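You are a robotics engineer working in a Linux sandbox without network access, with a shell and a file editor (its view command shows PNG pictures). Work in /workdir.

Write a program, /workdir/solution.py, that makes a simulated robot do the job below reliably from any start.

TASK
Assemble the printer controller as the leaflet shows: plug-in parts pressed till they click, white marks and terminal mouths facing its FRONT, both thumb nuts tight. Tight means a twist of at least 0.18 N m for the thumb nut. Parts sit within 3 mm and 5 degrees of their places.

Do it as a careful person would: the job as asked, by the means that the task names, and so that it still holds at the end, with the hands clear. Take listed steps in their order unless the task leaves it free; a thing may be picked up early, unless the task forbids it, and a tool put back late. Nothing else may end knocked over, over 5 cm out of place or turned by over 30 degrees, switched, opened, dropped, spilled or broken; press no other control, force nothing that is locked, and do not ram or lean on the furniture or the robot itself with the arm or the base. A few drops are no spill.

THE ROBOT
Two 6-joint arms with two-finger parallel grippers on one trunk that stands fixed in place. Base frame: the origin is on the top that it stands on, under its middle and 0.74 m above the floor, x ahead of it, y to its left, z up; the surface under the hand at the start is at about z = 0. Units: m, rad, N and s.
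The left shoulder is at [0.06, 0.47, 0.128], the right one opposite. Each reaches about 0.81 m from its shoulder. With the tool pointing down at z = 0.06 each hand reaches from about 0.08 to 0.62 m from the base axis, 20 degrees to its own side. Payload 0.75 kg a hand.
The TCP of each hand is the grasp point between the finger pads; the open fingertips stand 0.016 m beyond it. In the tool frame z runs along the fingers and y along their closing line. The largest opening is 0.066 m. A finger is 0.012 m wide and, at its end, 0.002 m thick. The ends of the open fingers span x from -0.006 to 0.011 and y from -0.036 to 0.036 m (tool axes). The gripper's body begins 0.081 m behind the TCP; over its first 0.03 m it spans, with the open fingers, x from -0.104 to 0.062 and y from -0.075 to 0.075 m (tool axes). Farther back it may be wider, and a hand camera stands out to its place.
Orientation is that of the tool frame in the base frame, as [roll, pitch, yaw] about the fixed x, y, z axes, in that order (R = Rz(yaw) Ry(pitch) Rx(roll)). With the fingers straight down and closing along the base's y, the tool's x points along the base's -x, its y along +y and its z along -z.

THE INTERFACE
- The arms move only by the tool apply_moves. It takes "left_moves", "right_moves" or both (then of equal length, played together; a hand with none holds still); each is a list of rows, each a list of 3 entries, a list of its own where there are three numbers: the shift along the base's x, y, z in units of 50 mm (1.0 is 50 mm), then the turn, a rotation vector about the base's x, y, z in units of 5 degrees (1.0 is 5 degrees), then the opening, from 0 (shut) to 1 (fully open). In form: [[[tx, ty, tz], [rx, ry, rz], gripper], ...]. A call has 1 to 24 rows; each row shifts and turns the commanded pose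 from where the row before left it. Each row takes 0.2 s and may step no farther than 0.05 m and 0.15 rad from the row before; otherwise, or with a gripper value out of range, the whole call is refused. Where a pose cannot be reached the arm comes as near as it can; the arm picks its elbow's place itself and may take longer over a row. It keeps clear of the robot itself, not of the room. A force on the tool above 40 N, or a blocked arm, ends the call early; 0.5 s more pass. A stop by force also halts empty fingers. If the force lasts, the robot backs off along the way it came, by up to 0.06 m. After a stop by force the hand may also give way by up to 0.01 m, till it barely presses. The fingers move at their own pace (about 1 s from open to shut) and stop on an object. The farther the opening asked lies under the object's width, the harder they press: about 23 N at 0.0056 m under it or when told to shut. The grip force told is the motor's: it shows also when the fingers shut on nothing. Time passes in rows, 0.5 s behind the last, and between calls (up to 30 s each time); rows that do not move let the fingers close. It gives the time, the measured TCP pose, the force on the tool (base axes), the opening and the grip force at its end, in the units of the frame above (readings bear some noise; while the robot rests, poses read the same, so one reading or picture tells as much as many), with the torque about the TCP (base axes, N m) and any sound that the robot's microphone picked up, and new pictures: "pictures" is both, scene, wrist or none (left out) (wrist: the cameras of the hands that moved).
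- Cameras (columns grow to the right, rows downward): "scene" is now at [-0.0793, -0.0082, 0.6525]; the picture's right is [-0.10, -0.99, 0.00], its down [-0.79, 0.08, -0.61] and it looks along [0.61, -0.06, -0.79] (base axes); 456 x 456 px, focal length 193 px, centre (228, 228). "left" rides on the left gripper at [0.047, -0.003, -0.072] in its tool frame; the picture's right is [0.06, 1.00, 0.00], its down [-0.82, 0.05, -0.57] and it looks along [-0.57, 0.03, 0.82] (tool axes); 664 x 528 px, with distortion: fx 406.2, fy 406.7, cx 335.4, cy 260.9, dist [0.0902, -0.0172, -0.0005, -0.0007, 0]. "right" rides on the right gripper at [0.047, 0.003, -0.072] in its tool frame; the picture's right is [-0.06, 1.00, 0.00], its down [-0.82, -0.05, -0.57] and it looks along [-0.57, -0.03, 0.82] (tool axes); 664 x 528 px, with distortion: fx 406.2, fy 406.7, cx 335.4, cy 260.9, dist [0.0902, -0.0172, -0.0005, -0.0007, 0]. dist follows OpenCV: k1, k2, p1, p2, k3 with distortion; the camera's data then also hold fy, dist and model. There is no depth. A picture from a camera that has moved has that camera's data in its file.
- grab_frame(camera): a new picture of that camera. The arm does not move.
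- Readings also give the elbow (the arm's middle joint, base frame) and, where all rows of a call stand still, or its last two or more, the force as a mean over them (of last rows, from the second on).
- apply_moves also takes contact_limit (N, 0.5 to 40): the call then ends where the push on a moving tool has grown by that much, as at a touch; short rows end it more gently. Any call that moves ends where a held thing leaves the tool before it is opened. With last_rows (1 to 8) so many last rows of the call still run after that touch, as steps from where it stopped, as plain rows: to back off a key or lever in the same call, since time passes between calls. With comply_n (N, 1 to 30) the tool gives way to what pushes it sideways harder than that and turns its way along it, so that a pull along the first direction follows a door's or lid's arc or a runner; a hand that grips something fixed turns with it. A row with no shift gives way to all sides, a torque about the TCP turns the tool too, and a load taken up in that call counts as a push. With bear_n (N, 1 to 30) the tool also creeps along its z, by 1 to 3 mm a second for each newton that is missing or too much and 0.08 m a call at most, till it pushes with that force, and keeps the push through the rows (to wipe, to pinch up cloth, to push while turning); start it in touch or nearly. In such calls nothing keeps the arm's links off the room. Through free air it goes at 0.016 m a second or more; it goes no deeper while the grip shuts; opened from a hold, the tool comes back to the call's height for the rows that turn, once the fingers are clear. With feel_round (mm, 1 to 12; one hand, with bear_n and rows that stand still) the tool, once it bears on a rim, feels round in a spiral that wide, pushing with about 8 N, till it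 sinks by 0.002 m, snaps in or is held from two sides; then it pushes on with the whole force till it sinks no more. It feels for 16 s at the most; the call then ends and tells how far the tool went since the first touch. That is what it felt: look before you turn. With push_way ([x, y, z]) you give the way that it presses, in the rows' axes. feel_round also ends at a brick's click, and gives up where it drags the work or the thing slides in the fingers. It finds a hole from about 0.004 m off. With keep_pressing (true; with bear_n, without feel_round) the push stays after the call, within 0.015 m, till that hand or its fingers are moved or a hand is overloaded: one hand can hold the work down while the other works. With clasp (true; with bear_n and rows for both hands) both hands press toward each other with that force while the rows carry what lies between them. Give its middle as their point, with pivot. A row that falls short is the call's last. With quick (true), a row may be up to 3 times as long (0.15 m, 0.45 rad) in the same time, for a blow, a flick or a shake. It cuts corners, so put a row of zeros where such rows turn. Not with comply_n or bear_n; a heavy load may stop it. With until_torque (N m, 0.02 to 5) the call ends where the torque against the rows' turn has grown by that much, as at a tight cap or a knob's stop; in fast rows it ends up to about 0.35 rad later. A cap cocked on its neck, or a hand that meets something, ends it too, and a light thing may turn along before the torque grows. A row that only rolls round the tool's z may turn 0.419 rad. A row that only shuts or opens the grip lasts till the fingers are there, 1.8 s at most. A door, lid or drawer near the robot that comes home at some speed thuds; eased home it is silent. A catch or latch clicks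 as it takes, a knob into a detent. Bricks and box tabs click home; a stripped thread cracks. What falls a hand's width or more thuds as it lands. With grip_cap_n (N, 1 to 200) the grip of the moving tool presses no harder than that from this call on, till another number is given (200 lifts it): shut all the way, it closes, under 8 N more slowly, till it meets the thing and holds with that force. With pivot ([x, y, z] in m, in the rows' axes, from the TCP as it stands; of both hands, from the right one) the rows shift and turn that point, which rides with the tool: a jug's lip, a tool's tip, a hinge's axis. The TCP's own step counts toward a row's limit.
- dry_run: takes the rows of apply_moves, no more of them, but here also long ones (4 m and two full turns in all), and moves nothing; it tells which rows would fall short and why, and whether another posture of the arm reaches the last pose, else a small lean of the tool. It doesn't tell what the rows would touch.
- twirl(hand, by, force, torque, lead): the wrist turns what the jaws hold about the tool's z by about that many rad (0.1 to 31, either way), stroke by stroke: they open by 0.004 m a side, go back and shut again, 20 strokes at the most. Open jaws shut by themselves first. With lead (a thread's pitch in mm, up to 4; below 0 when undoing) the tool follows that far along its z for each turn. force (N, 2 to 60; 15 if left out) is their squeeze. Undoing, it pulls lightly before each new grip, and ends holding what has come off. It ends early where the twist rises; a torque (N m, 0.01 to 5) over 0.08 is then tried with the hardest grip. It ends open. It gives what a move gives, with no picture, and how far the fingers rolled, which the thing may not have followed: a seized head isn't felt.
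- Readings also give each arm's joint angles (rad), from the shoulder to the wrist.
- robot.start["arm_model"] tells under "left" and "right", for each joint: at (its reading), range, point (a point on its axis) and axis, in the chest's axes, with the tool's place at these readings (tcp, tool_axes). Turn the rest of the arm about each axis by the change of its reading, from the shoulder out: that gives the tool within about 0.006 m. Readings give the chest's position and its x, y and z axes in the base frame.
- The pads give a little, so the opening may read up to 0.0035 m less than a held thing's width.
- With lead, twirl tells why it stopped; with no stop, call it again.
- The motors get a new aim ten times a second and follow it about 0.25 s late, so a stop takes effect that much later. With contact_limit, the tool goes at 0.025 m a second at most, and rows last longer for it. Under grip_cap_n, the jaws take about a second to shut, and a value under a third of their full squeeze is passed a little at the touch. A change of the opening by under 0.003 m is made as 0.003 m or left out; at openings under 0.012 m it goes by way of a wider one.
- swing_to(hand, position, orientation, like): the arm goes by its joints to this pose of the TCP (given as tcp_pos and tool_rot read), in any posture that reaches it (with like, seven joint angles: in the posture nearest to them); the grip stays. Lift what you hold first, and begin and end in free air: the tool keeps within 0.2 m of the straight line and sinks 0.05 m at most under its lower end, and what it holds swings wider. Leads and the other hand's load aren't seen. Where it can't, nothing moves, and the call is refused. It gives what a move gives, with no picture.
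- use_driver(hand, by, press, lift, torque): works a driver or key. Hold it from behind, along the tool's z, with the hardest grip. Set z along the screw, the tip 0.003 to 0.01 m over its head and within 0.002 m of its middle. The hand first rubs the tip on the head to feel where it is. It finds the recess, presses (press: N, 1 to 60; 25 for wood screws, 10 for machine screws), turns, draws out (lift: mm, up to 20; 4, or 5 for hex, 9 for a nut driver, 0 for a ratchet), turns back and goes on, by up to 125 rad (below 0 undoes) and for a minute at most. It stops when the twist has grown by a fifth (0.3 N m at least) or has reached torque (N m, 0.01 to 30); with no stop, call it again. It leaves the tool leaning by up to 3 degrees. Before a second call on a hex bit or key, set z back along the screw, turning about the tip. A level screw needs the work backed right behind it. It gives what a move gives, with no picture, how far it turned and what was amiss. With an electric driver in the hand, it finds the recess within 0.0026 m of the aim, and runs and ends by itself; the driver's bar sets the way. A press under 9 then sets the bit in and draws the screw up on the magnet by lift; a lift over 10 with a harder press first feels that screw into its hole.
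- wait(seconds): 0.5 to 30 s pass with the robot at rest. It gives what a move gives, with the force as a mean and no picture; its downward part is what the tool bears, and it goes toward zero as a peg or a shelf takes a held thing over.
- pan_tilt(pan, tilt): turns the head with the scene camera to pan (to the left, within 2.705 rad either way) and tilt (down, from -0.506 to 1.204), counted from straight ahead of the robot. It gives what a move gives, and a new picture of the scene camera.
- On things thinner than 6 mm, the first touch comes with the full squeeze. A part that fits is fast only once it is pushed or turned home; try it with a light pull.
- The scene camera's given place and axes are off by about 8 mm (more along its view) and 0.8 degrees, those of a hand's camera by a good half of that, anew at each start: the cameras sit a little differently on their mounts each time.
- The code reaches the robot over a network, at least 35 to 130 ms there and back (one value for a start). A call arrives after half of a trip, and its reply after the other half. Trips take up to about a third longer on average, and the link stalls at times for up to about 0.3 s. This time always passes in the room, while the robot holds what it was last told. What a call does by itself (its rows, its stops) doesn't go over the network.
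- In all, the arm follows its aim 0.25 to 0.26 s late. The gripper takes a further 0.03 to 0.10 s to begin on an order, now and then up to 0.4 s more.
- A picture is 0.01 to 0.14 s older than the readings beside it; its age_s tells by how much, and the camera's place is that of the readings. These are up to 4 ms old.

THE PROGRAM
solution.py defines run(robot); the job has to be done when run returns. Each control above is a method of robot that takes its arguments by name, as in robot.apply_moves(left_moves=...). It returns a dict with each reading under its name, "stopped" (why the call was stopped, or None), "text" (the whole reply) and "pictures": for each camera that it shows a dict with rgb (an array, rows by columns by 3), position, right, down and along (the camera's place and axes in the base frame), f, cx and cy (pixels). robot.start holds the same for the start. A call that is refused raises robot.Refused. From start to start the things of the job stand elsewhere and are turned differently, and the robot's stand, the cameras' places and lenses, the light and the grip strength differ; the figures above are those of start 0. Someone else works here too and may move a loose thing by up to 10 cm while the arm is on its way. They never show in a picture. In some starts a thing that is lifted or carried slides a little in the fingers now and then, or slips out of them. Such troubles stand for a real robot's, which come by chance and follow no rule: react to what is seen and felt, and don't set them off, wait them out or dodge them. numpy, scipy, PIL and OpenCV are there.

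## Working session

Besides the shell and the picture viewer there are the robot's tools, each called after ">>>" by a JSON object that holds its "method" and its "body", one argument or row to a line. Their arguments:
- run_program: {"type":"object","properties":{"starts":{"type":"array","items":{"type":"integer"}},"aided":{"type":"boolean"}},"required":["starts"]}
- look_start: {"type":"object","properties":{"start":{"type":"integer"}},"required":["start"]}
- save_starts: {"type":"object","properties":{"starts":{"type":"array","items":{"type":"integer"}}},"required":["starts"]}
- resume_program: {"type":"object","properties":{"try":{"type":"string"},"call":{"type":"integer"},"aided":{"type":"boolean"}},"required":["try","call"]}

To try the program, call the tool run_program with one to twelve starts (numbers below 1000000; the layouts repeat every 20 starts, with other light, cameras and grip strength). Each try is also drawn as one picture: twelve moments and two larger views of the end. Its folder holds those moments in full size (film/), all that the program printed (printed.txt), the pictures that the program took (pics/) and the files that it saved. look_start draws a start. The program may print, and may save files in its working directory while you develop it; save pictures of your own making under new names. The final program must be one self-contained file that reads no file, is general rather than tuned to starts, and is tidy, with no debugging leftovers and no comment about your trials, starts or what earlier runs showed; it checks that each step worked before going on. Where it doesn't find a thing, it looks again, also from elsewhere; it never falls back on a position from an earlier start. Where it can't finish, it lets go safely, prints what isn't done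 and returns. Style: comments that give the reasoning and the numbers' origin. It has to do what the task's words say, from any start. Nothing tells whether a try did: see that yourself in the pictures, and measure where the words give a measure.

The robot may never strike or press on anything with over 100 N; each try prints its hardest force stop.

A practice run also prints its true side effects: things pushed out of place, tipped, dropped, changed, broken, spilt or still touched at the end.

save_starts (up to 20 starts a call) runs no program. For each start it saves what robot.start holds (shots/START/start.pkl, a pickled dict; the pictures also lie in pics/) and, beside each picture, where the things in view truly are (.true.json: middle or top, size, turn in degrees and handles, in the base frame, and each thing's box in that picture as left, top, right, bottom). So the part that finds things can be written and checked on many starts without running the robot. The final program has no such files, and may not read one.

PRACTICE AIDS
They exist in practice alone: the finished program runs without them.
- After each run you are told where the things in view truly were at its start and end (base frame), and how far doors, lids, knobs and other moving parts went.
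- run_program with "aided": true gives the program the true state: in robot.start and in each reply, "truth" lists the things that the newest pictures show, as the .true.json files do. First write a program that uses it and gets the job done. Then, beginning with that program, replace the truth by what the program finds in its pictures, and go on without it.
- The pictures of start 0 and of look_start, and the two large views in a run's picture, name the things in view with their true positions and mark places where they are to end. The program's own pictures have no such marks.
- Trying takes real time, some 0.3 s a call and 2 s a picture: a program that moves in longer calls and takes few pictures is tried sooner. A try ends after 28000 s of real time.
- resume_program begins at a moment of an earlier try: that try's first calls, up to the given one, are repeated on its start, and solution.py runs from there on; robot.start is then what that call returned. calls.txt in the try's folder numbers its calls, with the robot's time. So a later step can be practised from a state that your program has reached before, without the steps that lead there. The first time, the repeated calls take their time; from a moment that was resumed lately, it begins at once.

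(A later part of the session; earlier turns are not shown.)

```bash
cd /workdir; python3 -c "
import json
for s in range(20):
    t=json.load(open(f'shots/{s}/pics/000_scene.true.json'))
    seen=set()
    print('--- start',s)
    for c in ['scene','left','right']:
        t=json.load(open(f'shots/{s}/pics/000_{c}.true.json'))
        for th in t['things']:
            k=(th['name'],tuple(th['centre']))
            if k in seen: continue
            seen.add(k)
            print('  %-20s'%th['name'],th['centre'],th['size'],th['yaw'],th['tilt'],th['foot_top_z'], {a:b for a,b in th.items() if a not in ('name','centre','size','yaw','tilt','foot_top_z','box')} or '')
"
```

```text
--- start 0
  controller chassis   [0.402, -0.023, 0.042] [0.216, 0.148, 0.066] -84.0 0 [0.009, 0.075] 
  main board           [0.278, 0.2, 0.031] [0.192, 0.124, 0.024] -90.0 0 [0.019, 0.043] 
  bridge pillar        [0.475, -0.21, 0.026] [0.014, 0.014, 0.034] -94.0 0 [0.009, 0.043] 
  bridge pillar        [0.329, -0.163, 0.026] [0.014, 0.014, 0.034] 176.0 0 [0.009, 0.043] 
  fan bridge           [0.425, 0.2, 0.027] [0.192, 0.044, 0.016] -90.0 0 [0.019, 0.035] 
  motor driver         [0.4, -0.249, 0.02] [0.021, 0.025, 0.021] 33.0 0 [0.009, 0.03] 
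  motor driver         [0.366, -0.165, 0.02] [0.021, 0.025, 0.021] 71.0 0 [0.009, 0.03] 
  motor driver         [0.37, -0.297, 0.022] [0.021, 0.025, 0.021] -90.0 0 [0.012, 0.033] 
  motor driver         [0.297, -0.415, 0.02] [0.021, 0.025, 0.021] 73.0 0 [0.009, 0.03] 
  motor driver         [0.322, -0.288, 0.021] [0.021, 0.025, 0.021] -130.0 9 [0.009, 0.033] 
  network module       [0.305, -0.225, 0.021] [0.022, 0.029, 0.018] -90.0 0 [0.012, 0.03] 
  flat fuse            [0.487, -0.336, 0.012] [0.006, 0.019, 0.019] 27.0 90 [0.009, 0.015] 
  flat fuse            [0.466, -0.276, 0.012] [0.006, 0.019, 0.019] 138.0 90 [0.009, 0.015] 
  terminal block       [0.138, -0.182, 0.007] [0.018, 0.013, 0.022] 163.0 90 [0.0, 0.013] 
  terminal block       [0.128, -0.32, 0.007] [0.018, 0.013, 0.022] -104.0 90 [0.0, 0.013] 
  terminal block       [0.236, -0.292, 0.016] [0.018, 0.013, 0.022] 83.0 90 [0.009, 0.022] 
--- start 1
  controller chassis   [0.345, 0.0, 0.042] [0.216, 0.148, 0.066] -90.0 0 [0.009, 0.075] 
  main board           [0.278, 0.25, 0.031] [0.192, 0.124, 0.024] -90.0 0 [0.019, 0.043] 
  bridge pillar        [0.341, -0.208, 0.026] [0.014, 0.014, 0.034] -90.0 0 [0.009, 0.043] 
  fan bridge           [0.425, 0.25, 0.027] [0.192, 0.044, 0.016] -90.0 0 [0.019, 0.035] 
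  motor driver         [0.461, -0.013, 0.02] [0.021, 0.025, 0.021] -44.0 0 [0.009, 0.03] 
  motor driver         [0.406, -0.158, 0.02] [0.021, 0.025, 0.021] 87.0 0 [0.009, 0.03] 
  motor driver         [0.398, -0.308, 0.02] [0.021, 0.025, 0.021] -23.0 0 [0.009, 0.03] 
  motor driver         [0.347, -0.322, 0.02] [0.021, 0.025, 0.021] 150.0 0 [0.009, 0.03] 
  motor driver         [0.514, -0.291, 0.013] [0.021, 0.025, 0.021] 118.0 60 [-0.003, 0.029] 
  network module       [0.305, -0.175, 0.021] [0.022, 0.029, 0.018] -90.0 0 [0.012, 0.03] 
  flat fuse            [0.471, -0.227, 0.012] [0.006, 0.019, 0.019] -94.0 90 [0.009, 0.015] 
  flat fuse            [0.303, -0.373, 0.01] [0.006, 0.019, 0.019] -90.0 114 [0.0, 0.021] 
  terminal block       [0.211, -0.3, 0.016] [0.018, 0.013, 0.022] 21.0 90 [0.009, 0.022] 
  terminal block       [0.05, -0.299, 0.007] [0.018, 0.013, 0.022] 94.0 90 [0.0, 0.013] 
  terminal block       [0.238, -0.355, 0.016] [0.018, 0.013, 0.022] -111.0 90 [0.009, 0.022] 
  thumb nut            [0.421, -0.261, 0.017] [0.026, 0.026, 0.015] -180.0 0 [0.009, 0.024] 
--- start 2
  controller chassis   [0.348, 0.018, 0.042] [0.216, 0.148, 0.066] -90.0 0 [0.009, 0.075] 
  main board           [0.282, 0.268, 0.031] [0.192, 0.124, 0.024] -90.0 0 [0.019, 0.043] 
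  bridge pillar        [0.47, 0.044, 0.026] [0.014, 0.014, 0.034] -100.0 0 [0.009, 0.043] 
  bridge pillar        [0.393, -0.191, 0.026] [0.014, 0.014, 0.034] 137.0 0 [0.009, 0.043] 
  fan bridge           [0.429, 0.267, 0.027] [0.192, 0.044, 0.016] -90.0 0 [0.019, 0.035] 
  motor driver         [0.325, -0.114, 0.02] [0.021, 0.025, 0.021] 80.0 0 [0.009, 0.03] 
  motor driver         [0.462, -0.029, 0.02] [0.021, 0.025, 0.021] 141.0 0 [0.009, 0.03] 
  motor driver         [0.346, -0.292, 0.02] [0.021, 0.025, 0.021] -77.0 0 [0.009, 0.03] 
  motor driver         [0.491, -0.323, 0.02] [0.021, 0.025, 0.021] 12.0 0 [0.009, 0.03] 
  motor driver         [0.298, -0.382, 0.01] [0.021, 0.025, 0.021] -109.0 105 [-0.003, 0.022] 
  network module       [0.307, -0.157, 0.021] [0.022, 0.029, 0.018] -90.0 0 [0.012, 0.03] 
  flat fuse            [0.404, -0.268, 0.012] [0.006, 0.019, 0.019] 4.0 90 [0.009, 0.015] 
  terminal block       [0.206, -0.118, 0.016] [0.018, 0.013, 0.022] -30.0 90 [0.009, 0.022] 
  terminal block       [0.244, -0.379, 0.007] [0.018, 0.013, 0.022] 126.0 90 [0.0, 0.013] 
  terminal block       [0.212, -0.219, 0.016] [0.018, 0.013, 0.022] -172.0 90 [0.009, 0.022] 
  terminal block       [0.163, -0.211, 0.007] [0.018, 0.013, 0.022] -97.0 90 [0.0, 0.013] 
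--- start 3
  controller chassis   [0.349, 0.0, 0.042] [0.216, 0.148, 0.066] -90.0 0 [0.009, 0.075] 
  main board           [0.282, 0.25, 0.031] [0.192, 0.124, 0.024] -90.0 0 [0.019, 0.043] 
  bridge pillar        [0.414, -0.164, 0.026] [0.014, 0.014, 0.034] 178.0 0 [0.009, 0.043] 
  bridge pillar        [0.345, -0.139, 0.026] [0.014, 0.014, 0.034] 136.0 0 [0.009, 0.043] 
  fan bridge           [0.429, 0.25, 0.027] [0.192, 0.044, 0.016] -90.0 0 [0.019, 0.035] 
  motor driver         [0.457, -0.114, 0.02] [0.021, 0.025, 0.021] -112.0 0 [0.009, 0.03] 
  motor driver         [0.396, -0.21, 0.021] [0.021, 0.025, 0.021] -178.0 8 [0.009, 0.033] 
  motor driver         [0.333, -0.322, 0.02] [0.021, 0.025, 0.021] 69.0 0 [0.009, 0.03] 
  motor driver         [0.408, -0.31, 0.02] [0.021, 0.025, 0.021] 15.0 0 [0.009, 0.03] 
  motor driver         [0.49, -0.347, 0.02] [0.021, 0.025, 0.021] -144.0 0 [0.009, 0.03] 
  network module       [0.309, -0.175, 0.021] [0.022, 0.029, 0.018] -90.0 0 [0.012, 0.03] 
  flat fuse            [0.299, -0.281, 0.012] [0.006, 0.019, 0.019] -56.0 90 [0.009, 0.015] 
  flat fuse            [0.339, -0.248, 0.012] [0.006, 0.019, 0.019] 35.0 90 [0.009, 0.015] 
  terminal block       [0.248, -0.137, 0.016] [0.018, 0.013, 0.022] 82.0 90 [0.009, 0.022] 
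  terminal block       [0.219, -0.361, 0.016] [0.018, 0.013, 0.022] -44.0 90 [0.009, 0.022] 
  terminal block       [0.155, -0.282, 0.007] [0.018, 0.013, 0.022] -18.0 90 [0.0, 0.013] 
--- start 4
  controller chassis   [0.299, 0.038, 0.042] [0.216, 0.148, 0.066] -90.0 0 [0.009, 0.075] 
  main board           [0.231, 0.287, 0.031] [0.192, 0.124, 0.024] -90.0 0 [0.019, 0.043] 
  bridge pillar        [0.432, -0.132, 0.026] [0.014, 0.014, 0.034] -38.0 0 [0.009, 0.043] 
  bridge pillar        [0.427, -0.08, 0.026] [0.014, 0.014, 0.034] 19.0 0 [0.009, 0.043] 
  fan bridge           [0.378, 0.288, 0.027] [0.192, 0.044, 0.016] -90.0 0 [0.019, 0.035] 
  motor driver         [0.349, -0.105, 0.021] [0.021, 0.025, 0.021] 116.0 7 [0.009, 0.033] 
  motor driver         [0.425, -0.033, 0.02] [0.021, 0.025, 0.021] -15.0 0 [0.009, 0.03] 
  motor driver         [0.324, -0.209, 0.022] [0.021, 0.025, 0.021] -90.0 0 [0.012, 0.033] 
  motor driver         [0.441, -0.249, 0.02] [0.021, 0.025, 0.021] 105.0 0 [0.009, 0.03] 
  motor driver         [0.292, -0.327, 0.02] [0.021, 0.025, 0.021] -126.0 0 [0.009, 0.03] 
  network module       [0.261, -0.107, 0.018] [0.022, 0.029, 0.018] -93.0 0 [0.009, 0.027] 
  terminal block       [0.045, -0.086, 0.007] [0.018, 0.013, 0.022] 46.0 90 [0.0, 0.013] 
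  terminal block       [0.125, -0.301, 0.009] [0.018, 0.013, 0.022] 147.0 90 [0.0, 0.018] 
  terminal block       [0.028, -0.203, 0.007] [0.018, 0.013, 0.022] -42.0 90 [0.0, 0.013] 
  terminal block       [0.157, -0.26, 0.016] [0.018, 0.013, 0.022] 11.0 90 [0.009, 0.022] 
  thumb nut            [0.393, -0.19, 0.017] [0.026, 0.026, 0.015] 105.0 0 [0.009, 0.024] 
--- start 5
  controller chassis   [0.345, 0.0, 0.042] [0.216, 0.148, 0.066] -90.0 0 [0.009, 0.075] 
  main board           [0.278, 0.25, 0.031] [0.192, 0.124, 0.024] -90.0 0 [0.019, 0.043] 
  bridge pillar        [0.507, -0.104, 0.007] [0.014, 0.014, 0.034] 89.0 90 [-0.003, 0.017] 
  fan bridge           [0.425, 0.25, 0.027] [0.192, 0.044, 0.016] -90.0 0 [0.019, 0.035] 
  motor driver         [0.311, -0.199, 0.021] [0.021, 0.025, 0.021] 57.0 6 [0.009, 0.033] 
  motor driver         [0.297, -0.399, 0.01] [0.021, 0.025, 0.021] 16.0 117 [-0.006, 0.026] 
  motor driver         [0.413, -0.369, 0.02] [0.021, 0.025, 0.021] 141.0 0 [0.009, 0.03] 
  motor driver         [0.353, -0.364, 0.02] [0.021, 0.025, 0.021] -105.0 0 [0.009, 0.03] 
  network module       [0.327, -0.156, 0.019] [0.022, 0.029, 0.018] 83.0 9 [0.008, 0.03] 
  flat fuse            [0.505, -0.29, 0.003] [0.006, 0.019, 0.019] 65.0 90 [0.0, 0.006] 
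  terminal block       [0.068, -0.138, 0.007] [0.018, 0.013, 0.022] 143.0 90 [0.0, 0.013] 
  terminal block       [0.096, -0.299, 0.007] [0.018, 0.013, 0.022] -128.0 90 [0.0, 0.013] 
  terminal block       [0.197, -0.287, 0.016] [0.018, 0.013, 0.022] -89.0 90 [0.009, 0.022] 
  terminal block       [0.2, -0.358, 0.016] [0.018, 0.013, 0.022] 31.0 90 [0.009, 0.022] 
  thumb nut            [0.44, -0.265, 0.017] [0.026, 0.026, 0.015] -90.0 0 [0.009, 0.024] 
  thumb nut            [0.44, -0.325, 0.017] [0.026, 0.026, 0.015] -90.0 0 [0.009, 0.024] 
--- start 6
  controller chassis   [0.345, 0.0, 0.042] [0.216, 0.148, 0.066] -90.0 0 [0.009, 0.075] 
  main board           [0.278, 0.25, 0.031] [0.192, 0.124, 0.024] -90.0 0 [0.019, 0.043] 
  bridge pillar        [0.479, 0.113, 0.026] [0.014, 0.014, 0.034] -99.0 0 [0.009, 0.043] 
  bridge pillar        [0.342, -0.13, 0.026] [0.014, 0.014, 0.034] 153.0 0 [0.009, 0.043] 
  fan bridge           [0.425, 0.25, 0.027] [0.192, 0.044, 0.016] -90.0 0 [0.019, 0.035] 
  motor driver         [0.478, -0.189, 0.02] [0.021, 0.025, 0.021] -155.0 0 [0.009, 0.03] 
  motor driver         [0.458, -0.012, 0.02] [0.021, 0.025, 0.021] -126.0 0 [0.009, 0.03] 
  motor driver         [0.521, -0.27, 0.01] [0.021, 0.025, 0.021] 156.0 105 [-0.003, 0.022] 
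  motor driver         [0.394, -0.319, 0.02] [0.021, 0.025, 0.021] -118.0 0 [0.009, 0.03] 
  motor driver         [0.374, -0.367, 0.02] [0.021, 0.025, 0.021] 56.0 6 [0.008, 0.032] 
  network module       [0.482, -0.101, 0.018] [0.022, 0.029, 0.018] 165.0 0 [0.009, 0.027] 
  flat fuse            [0.292, -0.382, 0.006] [0.006, 0.019, 0.019] -108.0 70 [-0.002, 0.015] 
  flat fuse            [0.332, -0.224, 0.012] [0.006, 0.019, 0.019] -36.0 90 [0.009, 0.015] 
  terminal block       [0.108, -0.118, 0.007] [0.018, 0.013, 0.022] 92.0 90 [0.0, 0.013] 
  terminal block       [0.066, -0.272, 0.007] [0.018, 0.013, 0.022] 0.0 90 [0.0, 0.013] 
  terminal block       [0.203, -0.385, 0.007] [0.018, 0.013, 0.022] -58.0 90 [0.0, 0.013] 
--- start 7
  controller chassis   [0.345, 0.0, 0.042] [0.216, 0.148, 0.066] -90.0 0 [0.009, 0.075] 
  main board           [0.278, 0.25, 0.031] [0.192, 0.124, 0.024] -90.0 0 [0.019, 0.043] 
  bridge pillar        [0.399, -0.148, 0.026] [0.014, 0.014, 0.034] 24.0 0 [0.009, 0.043] 
  bridge pillar        [0.458, 0.034, 0.026] [0.014, 0.014, 0.034] -7.0 0 [0.009, 0.043] 
  fan bridge           [0.425, 0.25, 0.027] [0.192, 0.044, 0.016] -90.0 0 [0.019, 0.035] 
  motor driver         [0.478, -0.108, 0.02] [0.021, 0.025, 0.021] -161.0 0 [0.009, 0.03] 
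  motor driver         [0.445, -0.218, 0.022] [0.021, 0.025, 0.021] 126.0 25 [0.008, 0.036] 
  motor driver         [0.37, -0.247, 0.022] [0.021, 0.025, 0.021] -90.0 0 [0.012, 0.033] 
  motor driver         [0.39, -0.363, 0.02] [0.021, 0.025, 0.021] -156.0 0 [0.009, 0.03] 
  motor driver         [0.522, -0.309, 0.01] [0.021, 0.025, 0.021] 100.0 117 [-0.006, 0.026] 
  network module       [0.463, -0.058, 0.018] [0.022, 0.029, 0.018] 110.0 0 [0.009, 0.027] 
  flat fuse            [0.398, -0.313, 0.012] [0.006, 0.019, 0.019] -31.0 90 [0.009, 0.015] 
  flat fuse            [0.315, -0.272, 0.012] [0.006, 0.019, 0.019] 71.0 90 [0.009, 0.015] 
  terminal block       [0.15, -0.164, 0.007] [0.018, 0.013, 0.022] 110.0 90 [0.0, 0.013] 
  terminal block       [0.08, -0.252, 0.007] [0.018, 0.013, 0.022] 20.0 90 [0.0, 0.013] 
  terminal block       [0.072, -0.299, 0.007] [0.018, 0.013, 0.022] 77.0 90 [0.0, 0.013] 
--- start 8
  controller chassis   [0.345, 0.05, 0.042] [0.216, 0.148, 0.066] -90.0 0 [0.009, 0.075] 
  main board           [0.278, 0.3, 0.031] [0.192, 0.124, 0.024] -90.0 0 [0.019, 0.043] 
  bridge pillar        [0.478, 0.065, 0.026] [0.014, 0.014, 0.034] 85.0 0 [0.009, 0.043] 
  bridge pillar        [0.33, -0.135, 0.026] [0.014, 0.014, 0.034] 7.0 0 [0.009, 0.043] 
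  fan bridge           [0.425, 0.3, 0.027] [0.192, 0.044, 0.016] -90.0 0 [0.019, 0.035] 
  motor driver         [0.44, -0.125, 0.02] [0.021, 0.025, 0.021] -22.0 0 [0.009, 0.03] 
  motor driver         [0.344, -0.093, 0.02] [0.021, 0.025, 0.021] -177.0 0 [0.009, 0.03] 
  motor driver         [0.305, -0.174, 0.02] [0.021, 0.025, 0.021] -44.0 0 [0.009, 0.03] 
  motor driver         [0.331, -0.266, 0.02] [0.021, 0.025, 0.021] -14.0 0 [0.009, 0.03] 
  motor driver         [0.518, -0.226, 0.01] [0.021, 0.025, 0.021] -25.0 105 [-0.003, 0.022] 
  network module       [0.449, -0.065, 0.018] [0.022, 0.029, 0.018] -145.0 0 [0.009, 0.027] 
  flat fuse            [0.29, -0.34, 0.003] [0.006, 0.019, 0.019] -110.0 90 [0.0, 0.006] 
  flat fuse            [0.483, -0.285, 0.012] [0.006, 0.019, 0.019] -84.0 90 [0.009, 0.015] 
  terminal block       [0.11, -0.036, 0.007] [0.018, 0.013, 0.022] 3.0 90 [0.0, 0.013] 
  terminal block       [0.203, -0.283, 0.016] [0.018, 0.013, 0.022] 0.0 90 [0.009, 0.022] 
  terminal block       [0.181, -0.204, 0.011] [0.018, 0.013, 0.022] -127.0 96 [0.0, 0.022] 
--- start 9
  controller chassis   [0.345, 0.0, 0.042] [0.216, 0.148, 0.066] -90.0 0 [0.009, 0.075] 
  main board           [0.278, 0.25, 0.031] [0.192, 0.124, 0.024] -90.0 0 [0.019, 0.043] 
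  bridge pillar        [0.472, 0.122, 0.026] [0.014, 0.014, 0.034] 94.0 0 [0.009, 0.043] 
  bridge pillar        [0.486, -0.048, 0.026] [0.014, 0.014, 0.034] 138.0 0 [0.009, 0.043] 
  fan bridge           [0.425, 0.25, 0.027] [0.192, 0.044, 0.016] -90.0 0 [0.019, 0.035] 
  motor driver         [0.346, -0.143, 0.021] [0.021, 0.025, 0.021] 149.0 9 [0.009, 0.033] 
  motor driver         [0.336, -0.216, 0.02] [0.021, 0.025, 0.021] 175.0 0 [0.009, 0.03] 
  motor driver         [0.355, -0.363, 0.02] [0.021, 0.025, 0.021] -103.0 0 [0.009, 0.03] 
  motor driver         [0.433, -0.355, 0.02] [0.021, 0.025, 0.021] -161.0 0 [0.009, 0.03] 
  motor driver         [0.512, -0.324, 0.013] [0.021, 0.025, 0.021] -63.0 60 [-0.003, 0.029] 
  network module       [0.295, -0.138, 0.018] [0.022, 0.029, 0.018] -113.0 0 [0.009, 0.027] 
  flat fuse            [0.315, -0.273, 0.012] [0.006, 0.019, 0.019] 119.0 90 [0.009, 0.015] 
  flat fuse            [0.395, -0.373, 0.01] [0.006, 0.019, 0.019] -90.0 115 [0.0, 0.02] 
  terminal block       [0.236, -0.132, 0.016] [0.018, 0.013, 0.022] 132.0 90 [0.009, 0.022] 
  terminal block       [0.204, -0.288, 0.016] [0.018, 0.013, 0.022] 87.0 90 [0.009, 0.022] 
  terminal block       [0.065, -0.271, 0.007] [0.018, 0.013, 0.022] -61.0 90 [0.0, 0.013] 
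--- start 10
  controller chassis   [0.345, 0.0, 0.042] [0.216, 0.148, 0.066] -90.0 0 [0.009, 0.075] 
  main board           [0.278, 0.25, 0.031] [0.192, 0.124, 0.024] -90.0 0 [0.019, 0.043] 
  bridge pillar        [0.506, 0.091, 0.016] [0.014, 0.014, 0.034] -98.0 58 [-0.001, 0.032] 
  bridge pillar        [0.295, -0.195, 0.026] [0.014, 0.014, 0.034] 105.0 0 [0.009, 0.043] 
  fan bridge           [0.425, 0.25, 0.027] [0.192, 0.044, 0.016] -90.0 0 [0.019, 0.035] 
  motor driver         [0.321, -0.152, 0.021] [0.021, 0.025, 0.021] -169.0 8 [0.009, 0.033] 
  motor driver         [0.454, -0.159, 0.022] [0.021, 0.025, 0.021] -116.0 19 [0.008, 0.036] 
  motor driver         [0.294, -0.343, 0.02] [0.021, 0.025, 0.021] -21.0 0 [0.009, 0.03] 
  motor driver         [0.347, -0.326, 0.021] [0.021, 0.025, 0.021] 0.0 9 [0.009, 0.033] 
  motor driver         [0.476, -0.369, 0.02] [0.021, 0.025, 0.021] 20.0 0 [0.009, 0.03] 
  network module       [0.476, -0.218, 0.018] [0.022, 0.029, 0.018] -178.0 0 [0.009, 0.027] 
  flat fuse            [0.367, -0.371, 0.012] [0.006, 0.019, 0.019] -88.0 90 [0.009, 0.015] 
  terminal block       [0.251, -0.131, 0.016] [0.018, 0.013, 0.022] 69.0 90 [0.009, 0.022] 
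  terminal block       [0.217, -0.356, 0.016] [0.018, 0.013, 0.022] -107.0 90 [0.009, 0.022] 
  terminal block       [0.149, -0.246, 0.007] [0.018, 0.013, 0.022] -137.0 90 [0.0, 0.013] 
  terminal block       [0.204, -0.299, 0.016] [0.018, 0.013, 0.022] 66.0 90 [0.009, 0.022] 
--- start 11
  controller chassis   [0.345, 0.0, 0.042] [0.216, 0.148, 0.066] -90.0 0 [0.009, 0.075] 
  main board           [0.278, 0.25, 0.031] [0.192, 0.124, 0.024] -90.0 0 [0.019, 0.043] 
  bridge pillar        [0.459, -0.152, 0.026] [0.014, 0.014, 0.034] -118.0 0 [0.009, 0.043] 
  bridge pillar        [0.463, 0.044, 0.026] [0.014, 0.014, 0.034] -50.0 0 [0.009, 0.043] 
  fan bridge           [0.425, 0.25, 0.027] [0.192, 0.044, 0.016] -90.0 0 [0.019, 0.035] 
  motor driver         [0.416, -0.208, 0.02] [0.021, 0.025, 0.021] -155.0 0 [0.009, 0.03] 
  motor driver         [0.462, -0.09, 0.02] [0.021, 0.025, 0.021] -73.0 0 [0.009, 0.03] 
  motor driver         [0.37, -0.247, 0.022] [0.021, 0.025, 0.021] -90.0 0 [0.012, 0.033] 
  motor driver         [0.461, -0.397, 0.011] [0.021, 0.025, 0.021] 155.0 105 [-0.003, 0.026] 
  motor driver         [0.514, -0.274, 0.011] [0.021, 0.025, 0.021] -49.0 105 [-0.003, 0.026] 
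  network module       [0.405, -0.163, 0.018] [0.022, 0.029, 0.018] -161.0 0 [0.009, 0.027] 
  flat fuse            [0.486, -0.242, 0.012] [0.006, 0.019, 0.019] 52.0 90 [0.009, 0.015] 
  flat fuse            [0.289, -0.207, 0.012] [0.006, 0.019, 0.019] 157.0 90 [0.009, 0.015] 
  terminal block       [0.123, -0.175, 0.007] [0.018, 0.013, 0.022] 38.0 90 [0.0, 0.013] 
  terminal block       [0.216, -0.253, 0.016] [0.018, 0.013, 0.022] -52.0 90 [0.009, 0.022] 
  terminal block       [0.211, -0.34, 0.016] [0.018, 0.013, 0.022] -63.0 90 [0.009, 0.022] 
--- start 12
  controller chassis   [0.295, 0.0, 0.042] [0.216, 0.148, 0.066] -90.0 0 [0.009, 0.075] 
  main board           [0.228, 0.25, 0.031] [0.192, 0.124, 0.024] -90.0 0 [0.019, 0.043] 
  bridge pillar        [0.428, -0.168, 0.026] [0.014, 0.014, 0.034] -72.0 0 [0.009, 0.043] 
  bridge pillar        [0.321, -0.136, 0.026] [0.014, 0.014, 0.034] 137.0 0 [0.009, 0.043] 
  fan bridge           [0.375, 0.25, 0.027] [0.192, 0.044, 0.016] -90.0 0 [0.019, 0.035] 
  motor driver         [0.423, -0.118, 0.02] [0.021, 0.025, 0.021] -157.0 0 [0.009, 0.03] 
  motor driver         [0.396, -0.044, 0.02] [0.021, 0.025, 0.021] -98.0 0 [0.009, 0.03] 
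  motor driver         [0.433, -0.33, 0.02] [0.021, 0.025, 0.021] -19.0 0 [0.009, 0.03] 
  motor driver         [0.239, -0.147, 0.02] [0.021, 0.025, 0.021] 163.0 0 [0.009, 0.03] 
  motor driver         [0.416, -0.385, 0.011] [0.021, 0.025, 0.021] -19.0 0 [0.0, 0.021] 
  network module       [0.412, -0.006, 0.018] [0.022, 0.029, 0.018] 99.0 0 [0.009, 0.027] 
  flat fuse            [0.29, -0.324, 0.012] [0.006, 0.019, 0.019] -23.0 90 [0.009, 0.015] 
  flat fuse            [0.338, -0.368, 0.012] [0.006, 0.019, 0.019] -105.0 90 [0.009, 0.015] 
  terminal block       [0.069, -0.124, 0.007] [0.018, 0.013, 0.022] 9.0 90 [0.0, 0.013] 
  terminal block       [0.151, -0.384, 0.007] [0.018, 0.013, 0.022] 131.0 90 [0.0, 0.013] 
  terminal block       [-0.013, -0.291, 0.007] [0.018, 0.013, 0.022] -116.0 90 [0.0, 0.013] 
--- start 13
  controller chassis   [0.358, -0.008, 0.042] [0.216, 0.148, 0.066] 79.0 0 [0.009, 0.075] 
  main board           [0.228, 0.25, 0.031] [0.192, 0.124, 0.024] -90.0 0 [0.019, 0.043] 
  bridge pillar        [0.39, -0.16, 0.026] [0.014, 0.014, 0.034] -90.0 0 [0.009, 0.043] 
  bridge pillar        [0.398, -0.205, 0.026] [0.014, 0.014, 0.034] -36.0 0 [0.009, 0.043] 
  fan bridge           [0.375, 0.25, 0.027] [0.192, 0.044, 0.016] -90.0 0 [0.019, 0.035] 
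  motor driver         [0.355, -0.162, 0.02] [0.021, 0.025, 0.021] -88.0 0 [0.009, 0.03] 
  motor driver         [0.425, -0.162, 0.02] [0.021, 0.025, 0.021] 169.0 0 [0.009, 0.03] 
  motor driver         [0.278, -0.316, 0.02] [0.021, 0.025, 0.021] -109.0 0 [0.009, 0.03] 
  motor driver         [0.32, -0.293, 0.022] [0.021, 0.025, 0.021] -90.0 0 [0.012, 0.033] 
  motor driver         [0.391, -0.368, 0.02] [0.021, 0.025, 0.021] 161.0 0 [0.009, 0.03] 
  network module       [0.278, -0.172, 0.019] [0.022, 0.029, 0.018] 1.0 9 [0.008, 0.03] 
  flat fuse            [0.353, -0.383, 0.003] [0.006, 0.019, 0.019] 58.0 90 [0.0, 0.006] 
  flat fuse            [0.244, -0.367, 0.012] [0.006, 0.019, 0.019] -97.0 90 [0.009, 0.015] 
  terminal block       [0.146, -0.157, 0.016] [0.018, 0.013, 0.022] 89.0 90 [0.009, 0.022] 
  terminal block       [0.177, -0.336, 0.016] [0.018, 0.013, 0.022] -137.0 90 [0.009, 0.022] 
  terminal block       [0.092, -0.215, 0.007] [0.018, 0.013, 0.022] 159.0 90 [0.0, 0.013] 
--- start 14
  controller chassis   [0.345, 0.0, 0.042] [0.216, 0.148, 0.066] -90.0 0 [0.009, 0.075] 
  main board           [0.278, 0.25, 0.031] [0.192, 0.124, 0.024] -90.0 0 [0.019, 0.043] 
  bridge pillar        [0.481, -0.192, 0.026] [0.014, 0.014, 0.034] 37.0 0 [0.009, 0.043] 
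  bridge pillar        [0.444, -0.028, 0.026] [0.014, 0.014, 0.034] -166.0 0 [0.009, 0.043] 
  fan bridge           [0.425, 0.25, 0.027] [0.192, 0.044, 0.016] -90.0 0 [0.019, 0.035] 
  motor driver         [0.416, -0.198, 0.02] [0.021, 0.025, 0.021] 127.0 0 [0.009, 0.03] 
  motor driver         [0.479, -0.131, 0.02] [0.021, 0.025, 0.021] -62.0 0 [0.009, 0.03] 
  motor driver         [0.301, -0.383, 0.012] [0.021, 0.025, 0.021] 8.0 7 [0.0, 0.024] 
  motor driver         [0.421, -0.4, 0.01] [0.021, 0.025, 0.021] -68.0 105 [-0.003, 0.022] 
  motor driver         [0.308, -0.278, 0.02] [0.021, 0.025, 0.021] -117.0 0 [0.009, 0.03] 
  network module       [0.484, -0.07, 0.018] [0.022, 0.029, 0.018] -86.0 0 [0.009, 0.027] 
  flat fuse            [0.445, -0.305, 0.012] [0.006, 0.019, 0.019] -169.0 90 [0.009, 0.015] 
  terminal block       [0.15, -0.16, 0.007] [0.018, 0.013, 0.022] -110.0 90 [0.0, 0.013] 
  terminal block       [0.107, -0.317, 0.007] [0.018, 0.013, 0.022] -178.0 90 [0.0, 0.013] 
  terminal block       [0.203, -0.364, 0.016] [0.018, 0.013, 0.022] -68.0 90 [0.009, 0.022] 
  terminal block       [0.148, -0.294, 0.007] [0.018, 0.013, 0.022] -106.0 90 [0.0, 0.013] 
--- start 15
  controller chassis   [0.345, 0.05, 0.042] [0.216, 0.148, 0.066] -90.0 0 [0.009, 0.075] 
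  main board           [0.278, 0.3, 0.031] [0.192, 0.124, 0.024] -90.0 0 [0.019, 0.043] 
  bridge pillar        [0.472, 0.136, 0.026] [0.014, 0.014, 0.034] 156.0 0 [0.009, 0.043] 
  bridge pillar        [0.475, -0.157, 0.026] [0.014, 0.014, 0.034] 170.0 0 [0.009, 0.043] 
  fan bridge           [0.425, 0.3, 0.027] [0.192, 0.044, 0.016] -90.0 0 [0.019, 0.035] 
  motor driver         [0.46, 0.019, 0.02] [0.021, 0.025, 0.021] -147.0 0 [0.009, 0.03] 
  motor driver         [0.432, -0.112, 0.022] [0.021, 0.025, 0.021] 102.0 27 [0.007, 0.037] 
  motor driver         [0.291, -0.343, 0.013] [0.021, 0.025, 0.021] -176.0 60 [-0.003, 0.029] 
  motor driver         [0.445, -0.317, 0.02] [0.021, 0.025, 0.021] 132.0 0 [0.009, 0.03] 
  motor driver         [0.318, -0.217, 0.02] [0.021, 0.025, 0.021] -93.0 0 [0.009, 0.03] 
  network module       [0.453, 0.09, 0.018] [0.022, 0.029, 0.018] 112.0 0 [0.009, 0.027] 
  flat fuse            [0.329, -0.283, 0.012] [0.006, 0.019, 0.019] 42.0 90 [0.009, 0.015] 
  flat fuse            [0.391, -0.33, 0.003] [0.006, 0.019, 0.019] 0.0 90 [0.0, 0.006] 
  terminal block       [0.136, -0.091, 0.007] [0.018, 0.013, 0.022] 175.0 90 [0.0, 0.013] 
  terminal block       [0.119, -0.161, 0.007] [0.018, 0.013, 0.022] 81.0 90 [0.0, 0.013] 
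  terminal block       [0.176, -0.244, 0.007] [0.018, 0.013, 0.022] 93.0 90 [0.0, 0.013] 
--- start 16
  controller chassis   [0.345, 0.0, 0.042] [0.216, 0.148, 0.066] -90.0 0 [0.009, 0.075] 
  main board           [0.278, 0.25, 0.031] [0.192, 0.124, 0.024] -90.0 0 [0.019, 0.043] 
  bridge pillar        [0.478, -0.095, 0.026] [0.014, 0.014, 0.034] 142.0 0 [0.009, 0.043] 
  bridge pillar        [0.507, -0.009, 0.013] [0.014, 0.014, 0.034] -49.0 69 [-0.002, 0.027] 
  fan bridge           [0.425, 0.25, 0.027] [0.192, 0.044, 0.016] -90.0 0 [0.019, 0.035] 
  motor driver         [0.467, 0.042, 0.02] [0.021, 0.025, 0.021] 75.0 0 [0.009, 0.03] 
  motor driver         [0.337, -0.181, 0.02] [0.021, 0.025, 0.021] 20.0 0 [0.009, 0.03] 
  motor driver         [0.316, -0.275, 0.02] [0.021, 0.025, 0.021] 111.0 0 [0.009, 0.03] 
  motor driver         [0.505, -0.28, 0.013] [0.021, 0.025, 0.021] -74.0 60 [-0.003, 0.029] 
  motor driver         [0.37, -0.339, 0.022] [0.021, 0.025, 0.021] -90.0 0 [0.012, 0.033] 
  network module       [0.477, -0.159, 0.018] [0.022, 0.029, 0.018] 52.0 0 [0.009, 0.027] 
  flat fuse            [0.321, -0.381, 0.003] [0.006, 0.019, 0.019] -161.0 90 [0.0, 0.006] 
  terminal block       [0.199, -0.194, 0.016] [0.018, 0.013, 0.022] -179.0 90 [0.009, 0.022] 
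  terminal block       [0.247, -0.389, 0.007] [0.018, 0.013, 0.022] 161.0 90 [0.0, 0.013] 
  terminal block       [0.239, -0.339, 0.016] [0.018, 0.013, 0.022] 138.0 90 [0.009, 0.022] 
  terminal block       [0.178, -0.325, 0.011] [0.018, 0.013, 0.022] -147.0 180 [0.0, 0.022] 
--- start 17
  controller chassis   [0.345, 0.0, 0.042] [0.216, 0.148, 0.066] -90.0 0 [0.009, 0.075] 
  main board           [0.278, 0.25, 0.031] [0.192, 0.124, 0.024] -90.0 0 [0.019, 0.043] 
  bridge pillar        [0.347, -0.138, 0.026] [0.014, 0.014, 0.034] 83.0 0 [0.009, 0.043] 
  bridge pillar        [0.425, -0.145, 0.026] [0.014, 0.014, 0.034] 64.0 0 [0.009, 0.043] 
  fan bridge           [0.425, 0.25, 0.027] [0.192, 0.044, 0.016] -90.0 0 [0.019, 0.035] 
  motor driver         [0.478, -0.122, 0.02] [0.021, 0.025, 0.021] 133.0 0 [0.009, 0.03] 
  motor driver         [0.459, -0.023, 0.02] [0.021, 0.025, 0.021] 84.0 0 [0.009, 0.03] 
  motor driver         [0.326, -0.256, 0.02] [0.021, 0.025, 0.021] 177.0 0 [0.009, 0.03] 
  motor driver         [0.489, -0.367, 0.02] [0.021, 0.025, 0.021] -102.0 0 [0.009, 0.03] 
  motor driver         [0.294, -0.358, 0.02] [0.021, 0.025, 0.021] -32.0 0 [0.009, 0.03] 
  network module       [0.468, 0.045, 0.018] [0.022, 0.029, 0.018] 118.0 0 [0.009, 0.027] 
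  flat fuse            [0.349, -0.378, 0.007] [0.006, 0.019, 0.019] -90.0 74 [-0.002, 0.016] 
  terminal block       [0.118, -0.116, 0.007] [0.018, 0.013, 0.022] -6.0 90 [0.0, 0.013] 
  terminal block       [0.177, -0.34, 0.009] [0.018, 0.013, 0.022] 43.0 60 [-0.003, 0.022] 
  terminal block       [0.19, -0.257, 0.016] [0.018, 0.013, 0.022] 10.0 90 [0.009, 0.022] 
  terminal block       [0.226, -0.388, 0.007] [0.018, 0.013, 0.022] -152.0 90 [0.0, 0.013] 
--- start 18
  controller chassis   [0.345, 0.0, 0.042] [0.216, 0.148, 0.066] -90.0 0 [0.009, 0.075] 
  main board           [0.278, 0.25, 0.031] [0.192, 0.124, 0.024] -90.0 0 [0.019, 0.043] 
  bridge pillar        [0.464, 0.029, 0.026] [0.014, 0.014, 0.034] -133.0 0 [0.009, 0.043] 
  fan bridge           [0.425, 0.25, 0.027] [0.192, 0.044, 0.016] -90.0 0 [0.019, 0.035] 
  motor driver         [0.37, -0.201, 0.022] [0.021, 0.025, 0.021] -90.0 0 [0.012, 0.033] 
  motor driver         [0.37, -0.247, 0.022] [0.021, 0.025, 0.021] -90.0 0 [0.012, 0.033] 
  motor driver         [0.331, -0.317, 0.02] [0.021, 0.025, 0.021] -77.0 0 [0.009, 0.03] 
  motor driver         [0.512, -0.269, 0.013] [0.021, 0.025, 0.021] -117.0 60 [-0.003, 0.029] 
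  network module       [0.305, -0.175, 0.021] [0.022, 0.029, 0.018] -90.0 0 [0.012, 0.03] 
  flat fuse            [0.363, -0.387, 0.003] [0.006, 0.019, 0.019] -17.0 90 [0.0, 0.006] 
  flat fuse            [0.465, -0.326, 0.012] [0.006, 0.019, 0.019] 112.0 90 [0.009, 0.015] 
  terminal block       [0.103, -0.279, 0.007] [0.018, 0.013, 0.022] -175.0 90 [0.0, 0.013] 
  terminal block       [0.16, -0.268, 0.007] [0.018, 0.013, 0.022] -5.0 90 [0.0, 0.013] 
  thumb nut            [0.44, -0.265, 0.017] [0.026, 0.026, 0.015] -90.0 0 [0.009, 0.024] 
  thumb nut            [0.459, -0.377, 0.012] [0.026, 0.026, 0.015] 156.0 52 [-0.007, 0.031] 
  controller kit board [0.34, 0.0, 0.01] [0.74, 0.3, 0.019] -90.0 0 [0.0, 0.019] 
--- start 19
  controller chassis   [0.357, 0.004, 0.042] [0.216, 0.148, 0.066] -90.0 0 [0.009, 0.075] 
  main board           [0.278, 0.25, 0.031] [0.192, 0.124, 0.024] -90.0 0 [0.019, 0.043] 
  bridge pillar        [0.314, -0.131, 0.026] [0.014, 0.014, 0.034] -158.0 0 [0.009, 0.043] 
  bridge pillar        [0.459, -0.055, 0.026] [0.014, 0.014, 0.034] -172.0 0 [0.009, 0.043] 
  fan bridge           [0.425, 0.25, 0.027] [0.192, 0.044, 0.016] -90.0 0 [0.019, 0.035] 
  motor driver         [0.454, -0.202, 0.021] [0.021, 0.025, 0.021] -13.0 6 [0.009, 0.033] 
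  motor driver         [0.315, -0.197, 0.021] [0.021, 0.025, 0.021] 90.0 8 [0.009, 0.032] 
  motor driver         [0.521, -0.341, 0.01] [0.021, 0.025, 0.021] 24.0 105 [-0.003, 0.022] 
  motor driver         [0.482, -0.267, 0.02] [0.021, 0.025, 0.021] -147.0 0 [0.009, 0.03] 
  motor driver         [0.294, -0.358, 0.02] [0.021, 0.025, 0.021] -173.0 0 [0.009, 0.03] 
  network module       [0.467, 0.071, 0.018] [0.022, 0.029, 0.018] 166.0 0 [0.009, 0.027] 
  terminal block       [0.206, -0.137, 0.016] [0.018, 0.013, 0.022] 59.0 90 [0.009, 0.022] 
  terminal block       [0.253, -0.293, 0.016] [0.018, 0.013, 0.022] -1.0 90 [0.009, 0.022] 
  terminal block       [0.154, -0.343, 0.007] [0.018, 0.013, 0.022] -43.0 90 [0.0, 0.013] 
  terminal block       [0.212, -0.388, 0.011] [0.018, 0.013, 0.022] -19.0 180 [0.0, 0.022] 
  thumb nut            [0.44, -0.265, 0.017] [0.026, 0.026, 0.015] -90.0 0 [0.009, 0.024] 
```

```bash
cd /workdir; python3 -c "
import pickle, numpy as np, cv2
for s in range(20):
    st=pickle.load(open(f'shots/{s}/start.pkl','rb'))
    print(s, st['left_tcp_pos'], st['left_tool_rot'], st['right_tcp_pos'], st['right_tool_rot'], st['head pan, tilt'], st['chest position'], st['pictures']['scene']['f'], st['pictures']['left']['f'], st['pictures']['right']['f'],st['pictures']['left']['cx'],st['pictures']['left']['dist'], st['arm_model']['left']['point'][0])
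ims=[]
for s in range(20):
    st=pickle.load(open(f'shots/{s}/start.pkl','rb'))
    ims.append(st['pictures']['scene']['rgb'])
for k in range(2):
    g=np.vstack([np.hstack(ims[k*10+r*4:k*10+r*4+4]) for r in range(2)])
    cv2.imwrite(f'/workdir/pics/scenes{k}.png',g[:,:,::-1])
"
```

```text
0 [0.288, -0.0062, 0.2186] [3.126, -0.007, 3.134] [0.3519, -0.3139, 0.2787] [-3.135, -0.011, -3.14] [-0.101, 0.916] [-0.0001, -0.0002, 0.128] 192.7 406.2 406.2 335.4 [ 0.0902 -0.0172 -0.0005 -0.0007  0.    ] [0.06, 0.47, -0.048]
1 [0.395, 0.4707, 0.2034] [-3.141, -0.014, -3.142] [0.2928, -0.3497, 0.3491] [-3.135, -0.011, 3.141] [-0.058, 1.173] [-0.0, -0.0001, 0.1278] 177.4 406.2 406.2 335.4 [ 0.0902 -0.0172 -0.0005 -0.0007  0.    ] [0.06, 0.47, -0.048]
2 [0.3402, 0.0921, 0.2183] [3.127, -0.009, 3.138] [0.3703, -0.2673, 0.2508] [-3.135, -0.012, -3.14] [0.045, 1.117] [0.0002, -0.0, 0.1281] 183.6 406.2 406.2 335.4 [ 0.0902 -0.0172 -0.0005 -0.0007  0.    ] [0.06, 0.47, -0.048]
3 [0.3508, 0.0361, 0.2176] [3.126, -0.009, 3.138] [0.2891, -0.2028, 0.2704] [-3.131, -0.009, -3.136] [-0.047, 0.862] [-0.0, -0.0001, 0.1281] 187.9 406.2 406.2 335.4 [ 0.0902 -0.0172 -0.0005 -0.0007  0.    ] [0.06, 0.47, -0.048]
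4 [0.349, 0.0452, 0.2178] [3.128, -0.01, 3.136] [0.3399, -0.2412, 0.2675] [-3.135, -0.013, -3.136] [0.105, 1.086] [-0.0, -0.0, 0.128] 179.3 406.2 406.2 335.4 [ 0.0902 -0.0172 -0.0005 -0.0007  0.    ] [0.06, 0.47, -0.048]
5 [0.3959, 0.4694, 0.2448] [3.14, -0.016, 3.141] [0.3745, -0.3716, 0.2506] [-3.136, -0.012, -3.14] [0.003, 1.185] [0.0, 0.0002, 0.1281] 176.9 406.2 406.2 335.4 [ 0.0902 -0.0172 -0.0005 -0.0007  0.    ] [0.06, 0.47, -0.048]
6 [0.2882, 0.0085, 0.2174] [3.124, -0.009, 3.136] [0.3263, -0.3131, 0.2671] [-3.133, -0.01, -3.14] [-0.014, 1.159] [-0.0001, -0.0, 0.128] 193.7 406.2 406.2 335.4 [ 0.0902 -0.0172 -0.0005 -0.0007  0.    ] [0.06, 0.47, -0.048]
7 [0.3497, 0.0488, 0.2178] [3.128, -0.01, 3.138] [0.2711, -0.2274, 0.3128] [-3.131, -0.009, -3.14] [-0.035, 0.918] [0.0001, 0.0001, 0.1279] 201.7 406.2 406.2 335.4 [ 0.0902 -0.0172 -0.0005 -0.0007  0.    ] [0.06, 0.47, -0.048]
8 [0.3482, 0.0532, 0.218] [3.128, -0.011, 3.136] [0.2963, -0.1919, 0.2738] [-3.129, -0.01, -3.136] [0.073, 1.059] [-0.0, 0.0, 0.128] 223.5 406.2 406.2 335.4 [ 0.0902 -0.0172 -0.0005 -0.0007  0.    ] [0.06, 0.47, -0.048]
9 [0.2876, 0.0043, 0.2176] [3.126, -0.007, 3.136] [0.3351, -0.3572, 0.2428] [-3.135, -0.012, -3.14] [0.01, 0.998] [-0.0002, 0.0, 0.128] 236.2 406.2 406.2 335.4 [ 0.0902 -0.0172 -0.0005 -0.0007  0.    ] [0.06, 0.47, -0.048]
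10 [0.2881, 0.0009, 0.2176] [3.124, -0.007, 3.136] [0.361, -0.3138, 0.2904] [-3.134, -0.01, -3.14] [-0.037, 0.855] [-0.0, -0.0002, 0.1279] 199.4 406.2 406.2 335.4 [ 0.0902 -0.0172 -0.0005 -0.0007  0.    ] [0.06, 0.47, -0.048]
11 [0.2882, 0.0053, 0.2171] [3.126, -0.009, 3.138] [0.2794, -0.2164, 0.2945] [-3.131, -0.008, -3.138] [-0.056, 1.042] [-0.0, -0.0001, 0.1281] 183.3 406.2 406.2 335.4 [ 0.0902 -0.0172 -0.0005 -0.0007  0.    ] [0.06, 0.47, -0.048]
12 [0.3482, 0.0565, 0.2175] [3.128, -0.009, 3.138] [0.3098, -0.2809, 0.3067] [-3.133, -0.01, -3.138] [-0.089, 1.138] [-0.0, -0.0001, 0.1281] 184.2 406.2 406.2 335.4 [ 0.0902 -0.0172 -0.0005 -0.0007  0.    ] [0.06, 0.47, -0.048]
13 [0.3952, 0.4699, 0.2031] [3.14, -0.014, 3.138] [0.2963, -0.2959, 0.3455] [-3.133, -0.011, -3.14] [-0.044, 1.155] [0.0, -0.0, 0.1282] 225.9 406.2 406.2 335.4 [ 0.0902 -0.0172 -0.0005 -0.0007  0.    ] [0.06, 0.47, -0.048]
14 [0.2881, 0.0068, 0.2181] [3.128, -0.007, 3.136] [0.3946, -0.4095, 0.2744] [-3.138, -0.014, -3.14] [-0.037, 1.105] [0.0, 0.0, 0.1281] 214.1 406.2 406.2 335.4 [ 0.0902 -0.0172 -0.0005 -0.0007  0.    ] [0.06, 0.47, -0.048]
15 [0.3453, 0.0702, 0.218] [3.127, -0.011, 3.137] [0.2764, -0.2212, 0.3032] [-3.131, -0.007, -3.138] [0.005, 1.077] [0.0, -0.0, 0.1281] 179.0 406.2 406.2 335.4 [ 0.0902 -0.0172 -0.0005 -0.0007  0.    ] [0.06, 0.47, -0.048]
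16 [0.2859, 0.0387, 0.2582] [3.127, -0.007, 3.138] [0.3802, -0.2727, 0.2196] [-3.133, -0.01, -3.138] [-0.028, 1.03] [0.0, -0.0001, 0.1278] 192.3 406.2 406.2 335.4 [ 0.0902 -0.0172 -0.0005 -0.0007  0.    ] [0.06, 0.47, -0.048]
17 [0.2871, 0.0243, 0.2643] [3.127, -0.007, 3.137] [0.391, -0.4094, 0.2937] [-3.136, -0.012, -3.14] [-0.014, 1.091] [0.0, 0.0, 0.128] 206.7 406.2 406.2 335.4 [ 0.0902 -0.0172 -0.0005 -0.0007  0.    ] [0.06, 0.47, -0.048]
18 [0.3517, 0.0327, 0.218] [3.128, -0.009, 3.138] [0.3851, -0.317, 0.2196] [-3.135, -0.014, -3.138] [0.038, 1.014] [-0.0002, -0.0001, 0.128] 174.5 406.2 406.2 335.4 [ 0.0902 -0.0172 -0.0005 -0.0007  0.    ] [0.06, 0.47, -0.048]
19 [0.3483, 0.0505, 0.219] [3.129, -0.01, 3.135] [0.4348, -0.3775, 0.2421] [-3.138, -0.016, 3.141] [-0.049, 1.091] [-0.0001, 0.0001, 0.1281] 199.8 406.2 406.2 335.4 [ 0.0902 -0.0172 -0.0005 -0.0007  0.    ] [0.06, 0.47, -0.048]
```

View /workdir/pics/scenes0.png

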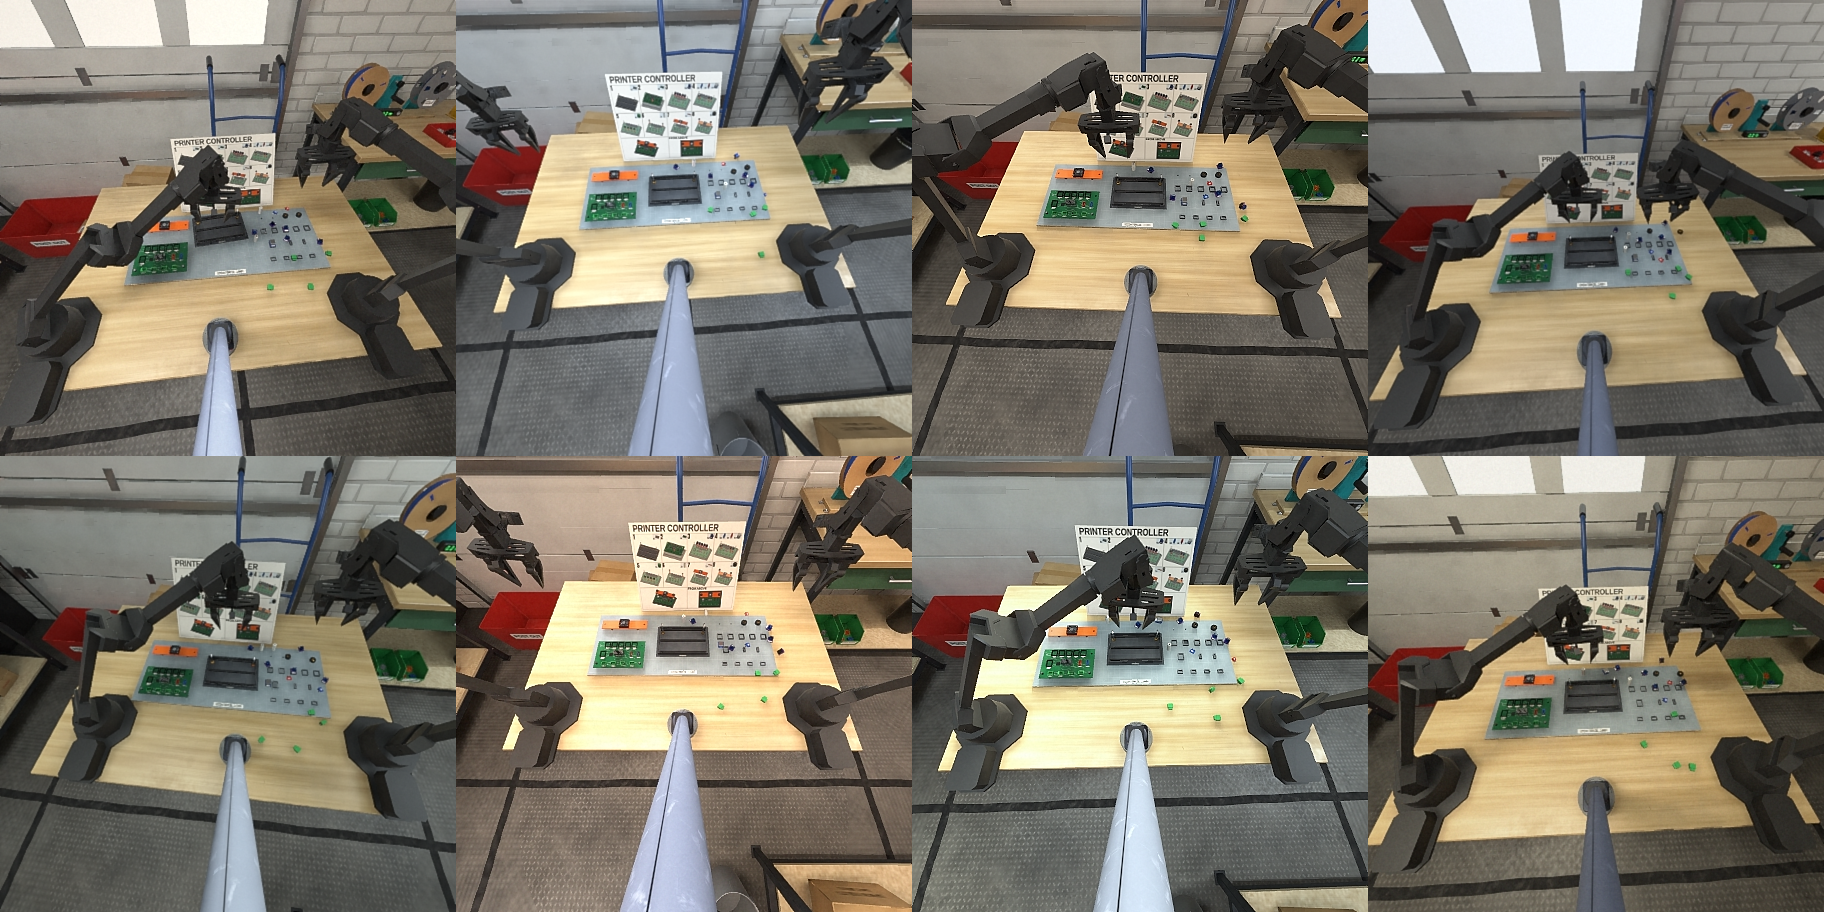

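>>> {"method": "look_start", "body": {
  "start": 13
}}

```text
clock: 0.0
left_tcp_pos: [0.3952, 0.4699, 0.2031]
left_tool_rot: [3.14, -0.014, 3.138]
left_wrist_force: [-0.3, -0.2, -0.3]
left_ft_torque: [0.02, 0.01, 0.0]
left_grip_width: 0.0661
left_grasp_force: 0.1
left_joint angles: [0.002, -0.066, 0.0, 1.731, -0.003, 1.492, -0.003]
left_elbow: [0.0999, 0.4699, 0.4311]
right_tcp_pos: [0.2963, -0.2959, 0.3455]
right_tool_rot: [-3.133, -0.011, -3.14]
right_wrist_force: [-0.1, 0.5, 0.1]
right_ft_torque: [-0.02, 0.0, 0.01]
right_grip_width: 0.0661
right_grasp_force: 0.1
right_joint angles: [0.635, -0.136, 0.0, 1.325, 0.0, 1.967, 0.634]
right_elbow: [0.0749, -0.4591, 0.4329]
chest position: [0.0, -0.0, 0.1282]
chest axes: [[1.0, 0.0, 0.0], [0.0, 1.0, 0.0], [0.0, 0.0, 1.0]]
head pan, tilt: [-0.044, 1.155]
pictures: runs/002_start13/pics/000_scene.png, runs/002_start13/pics/000_right.png, runs/002_start13/pics/000_left.png
```

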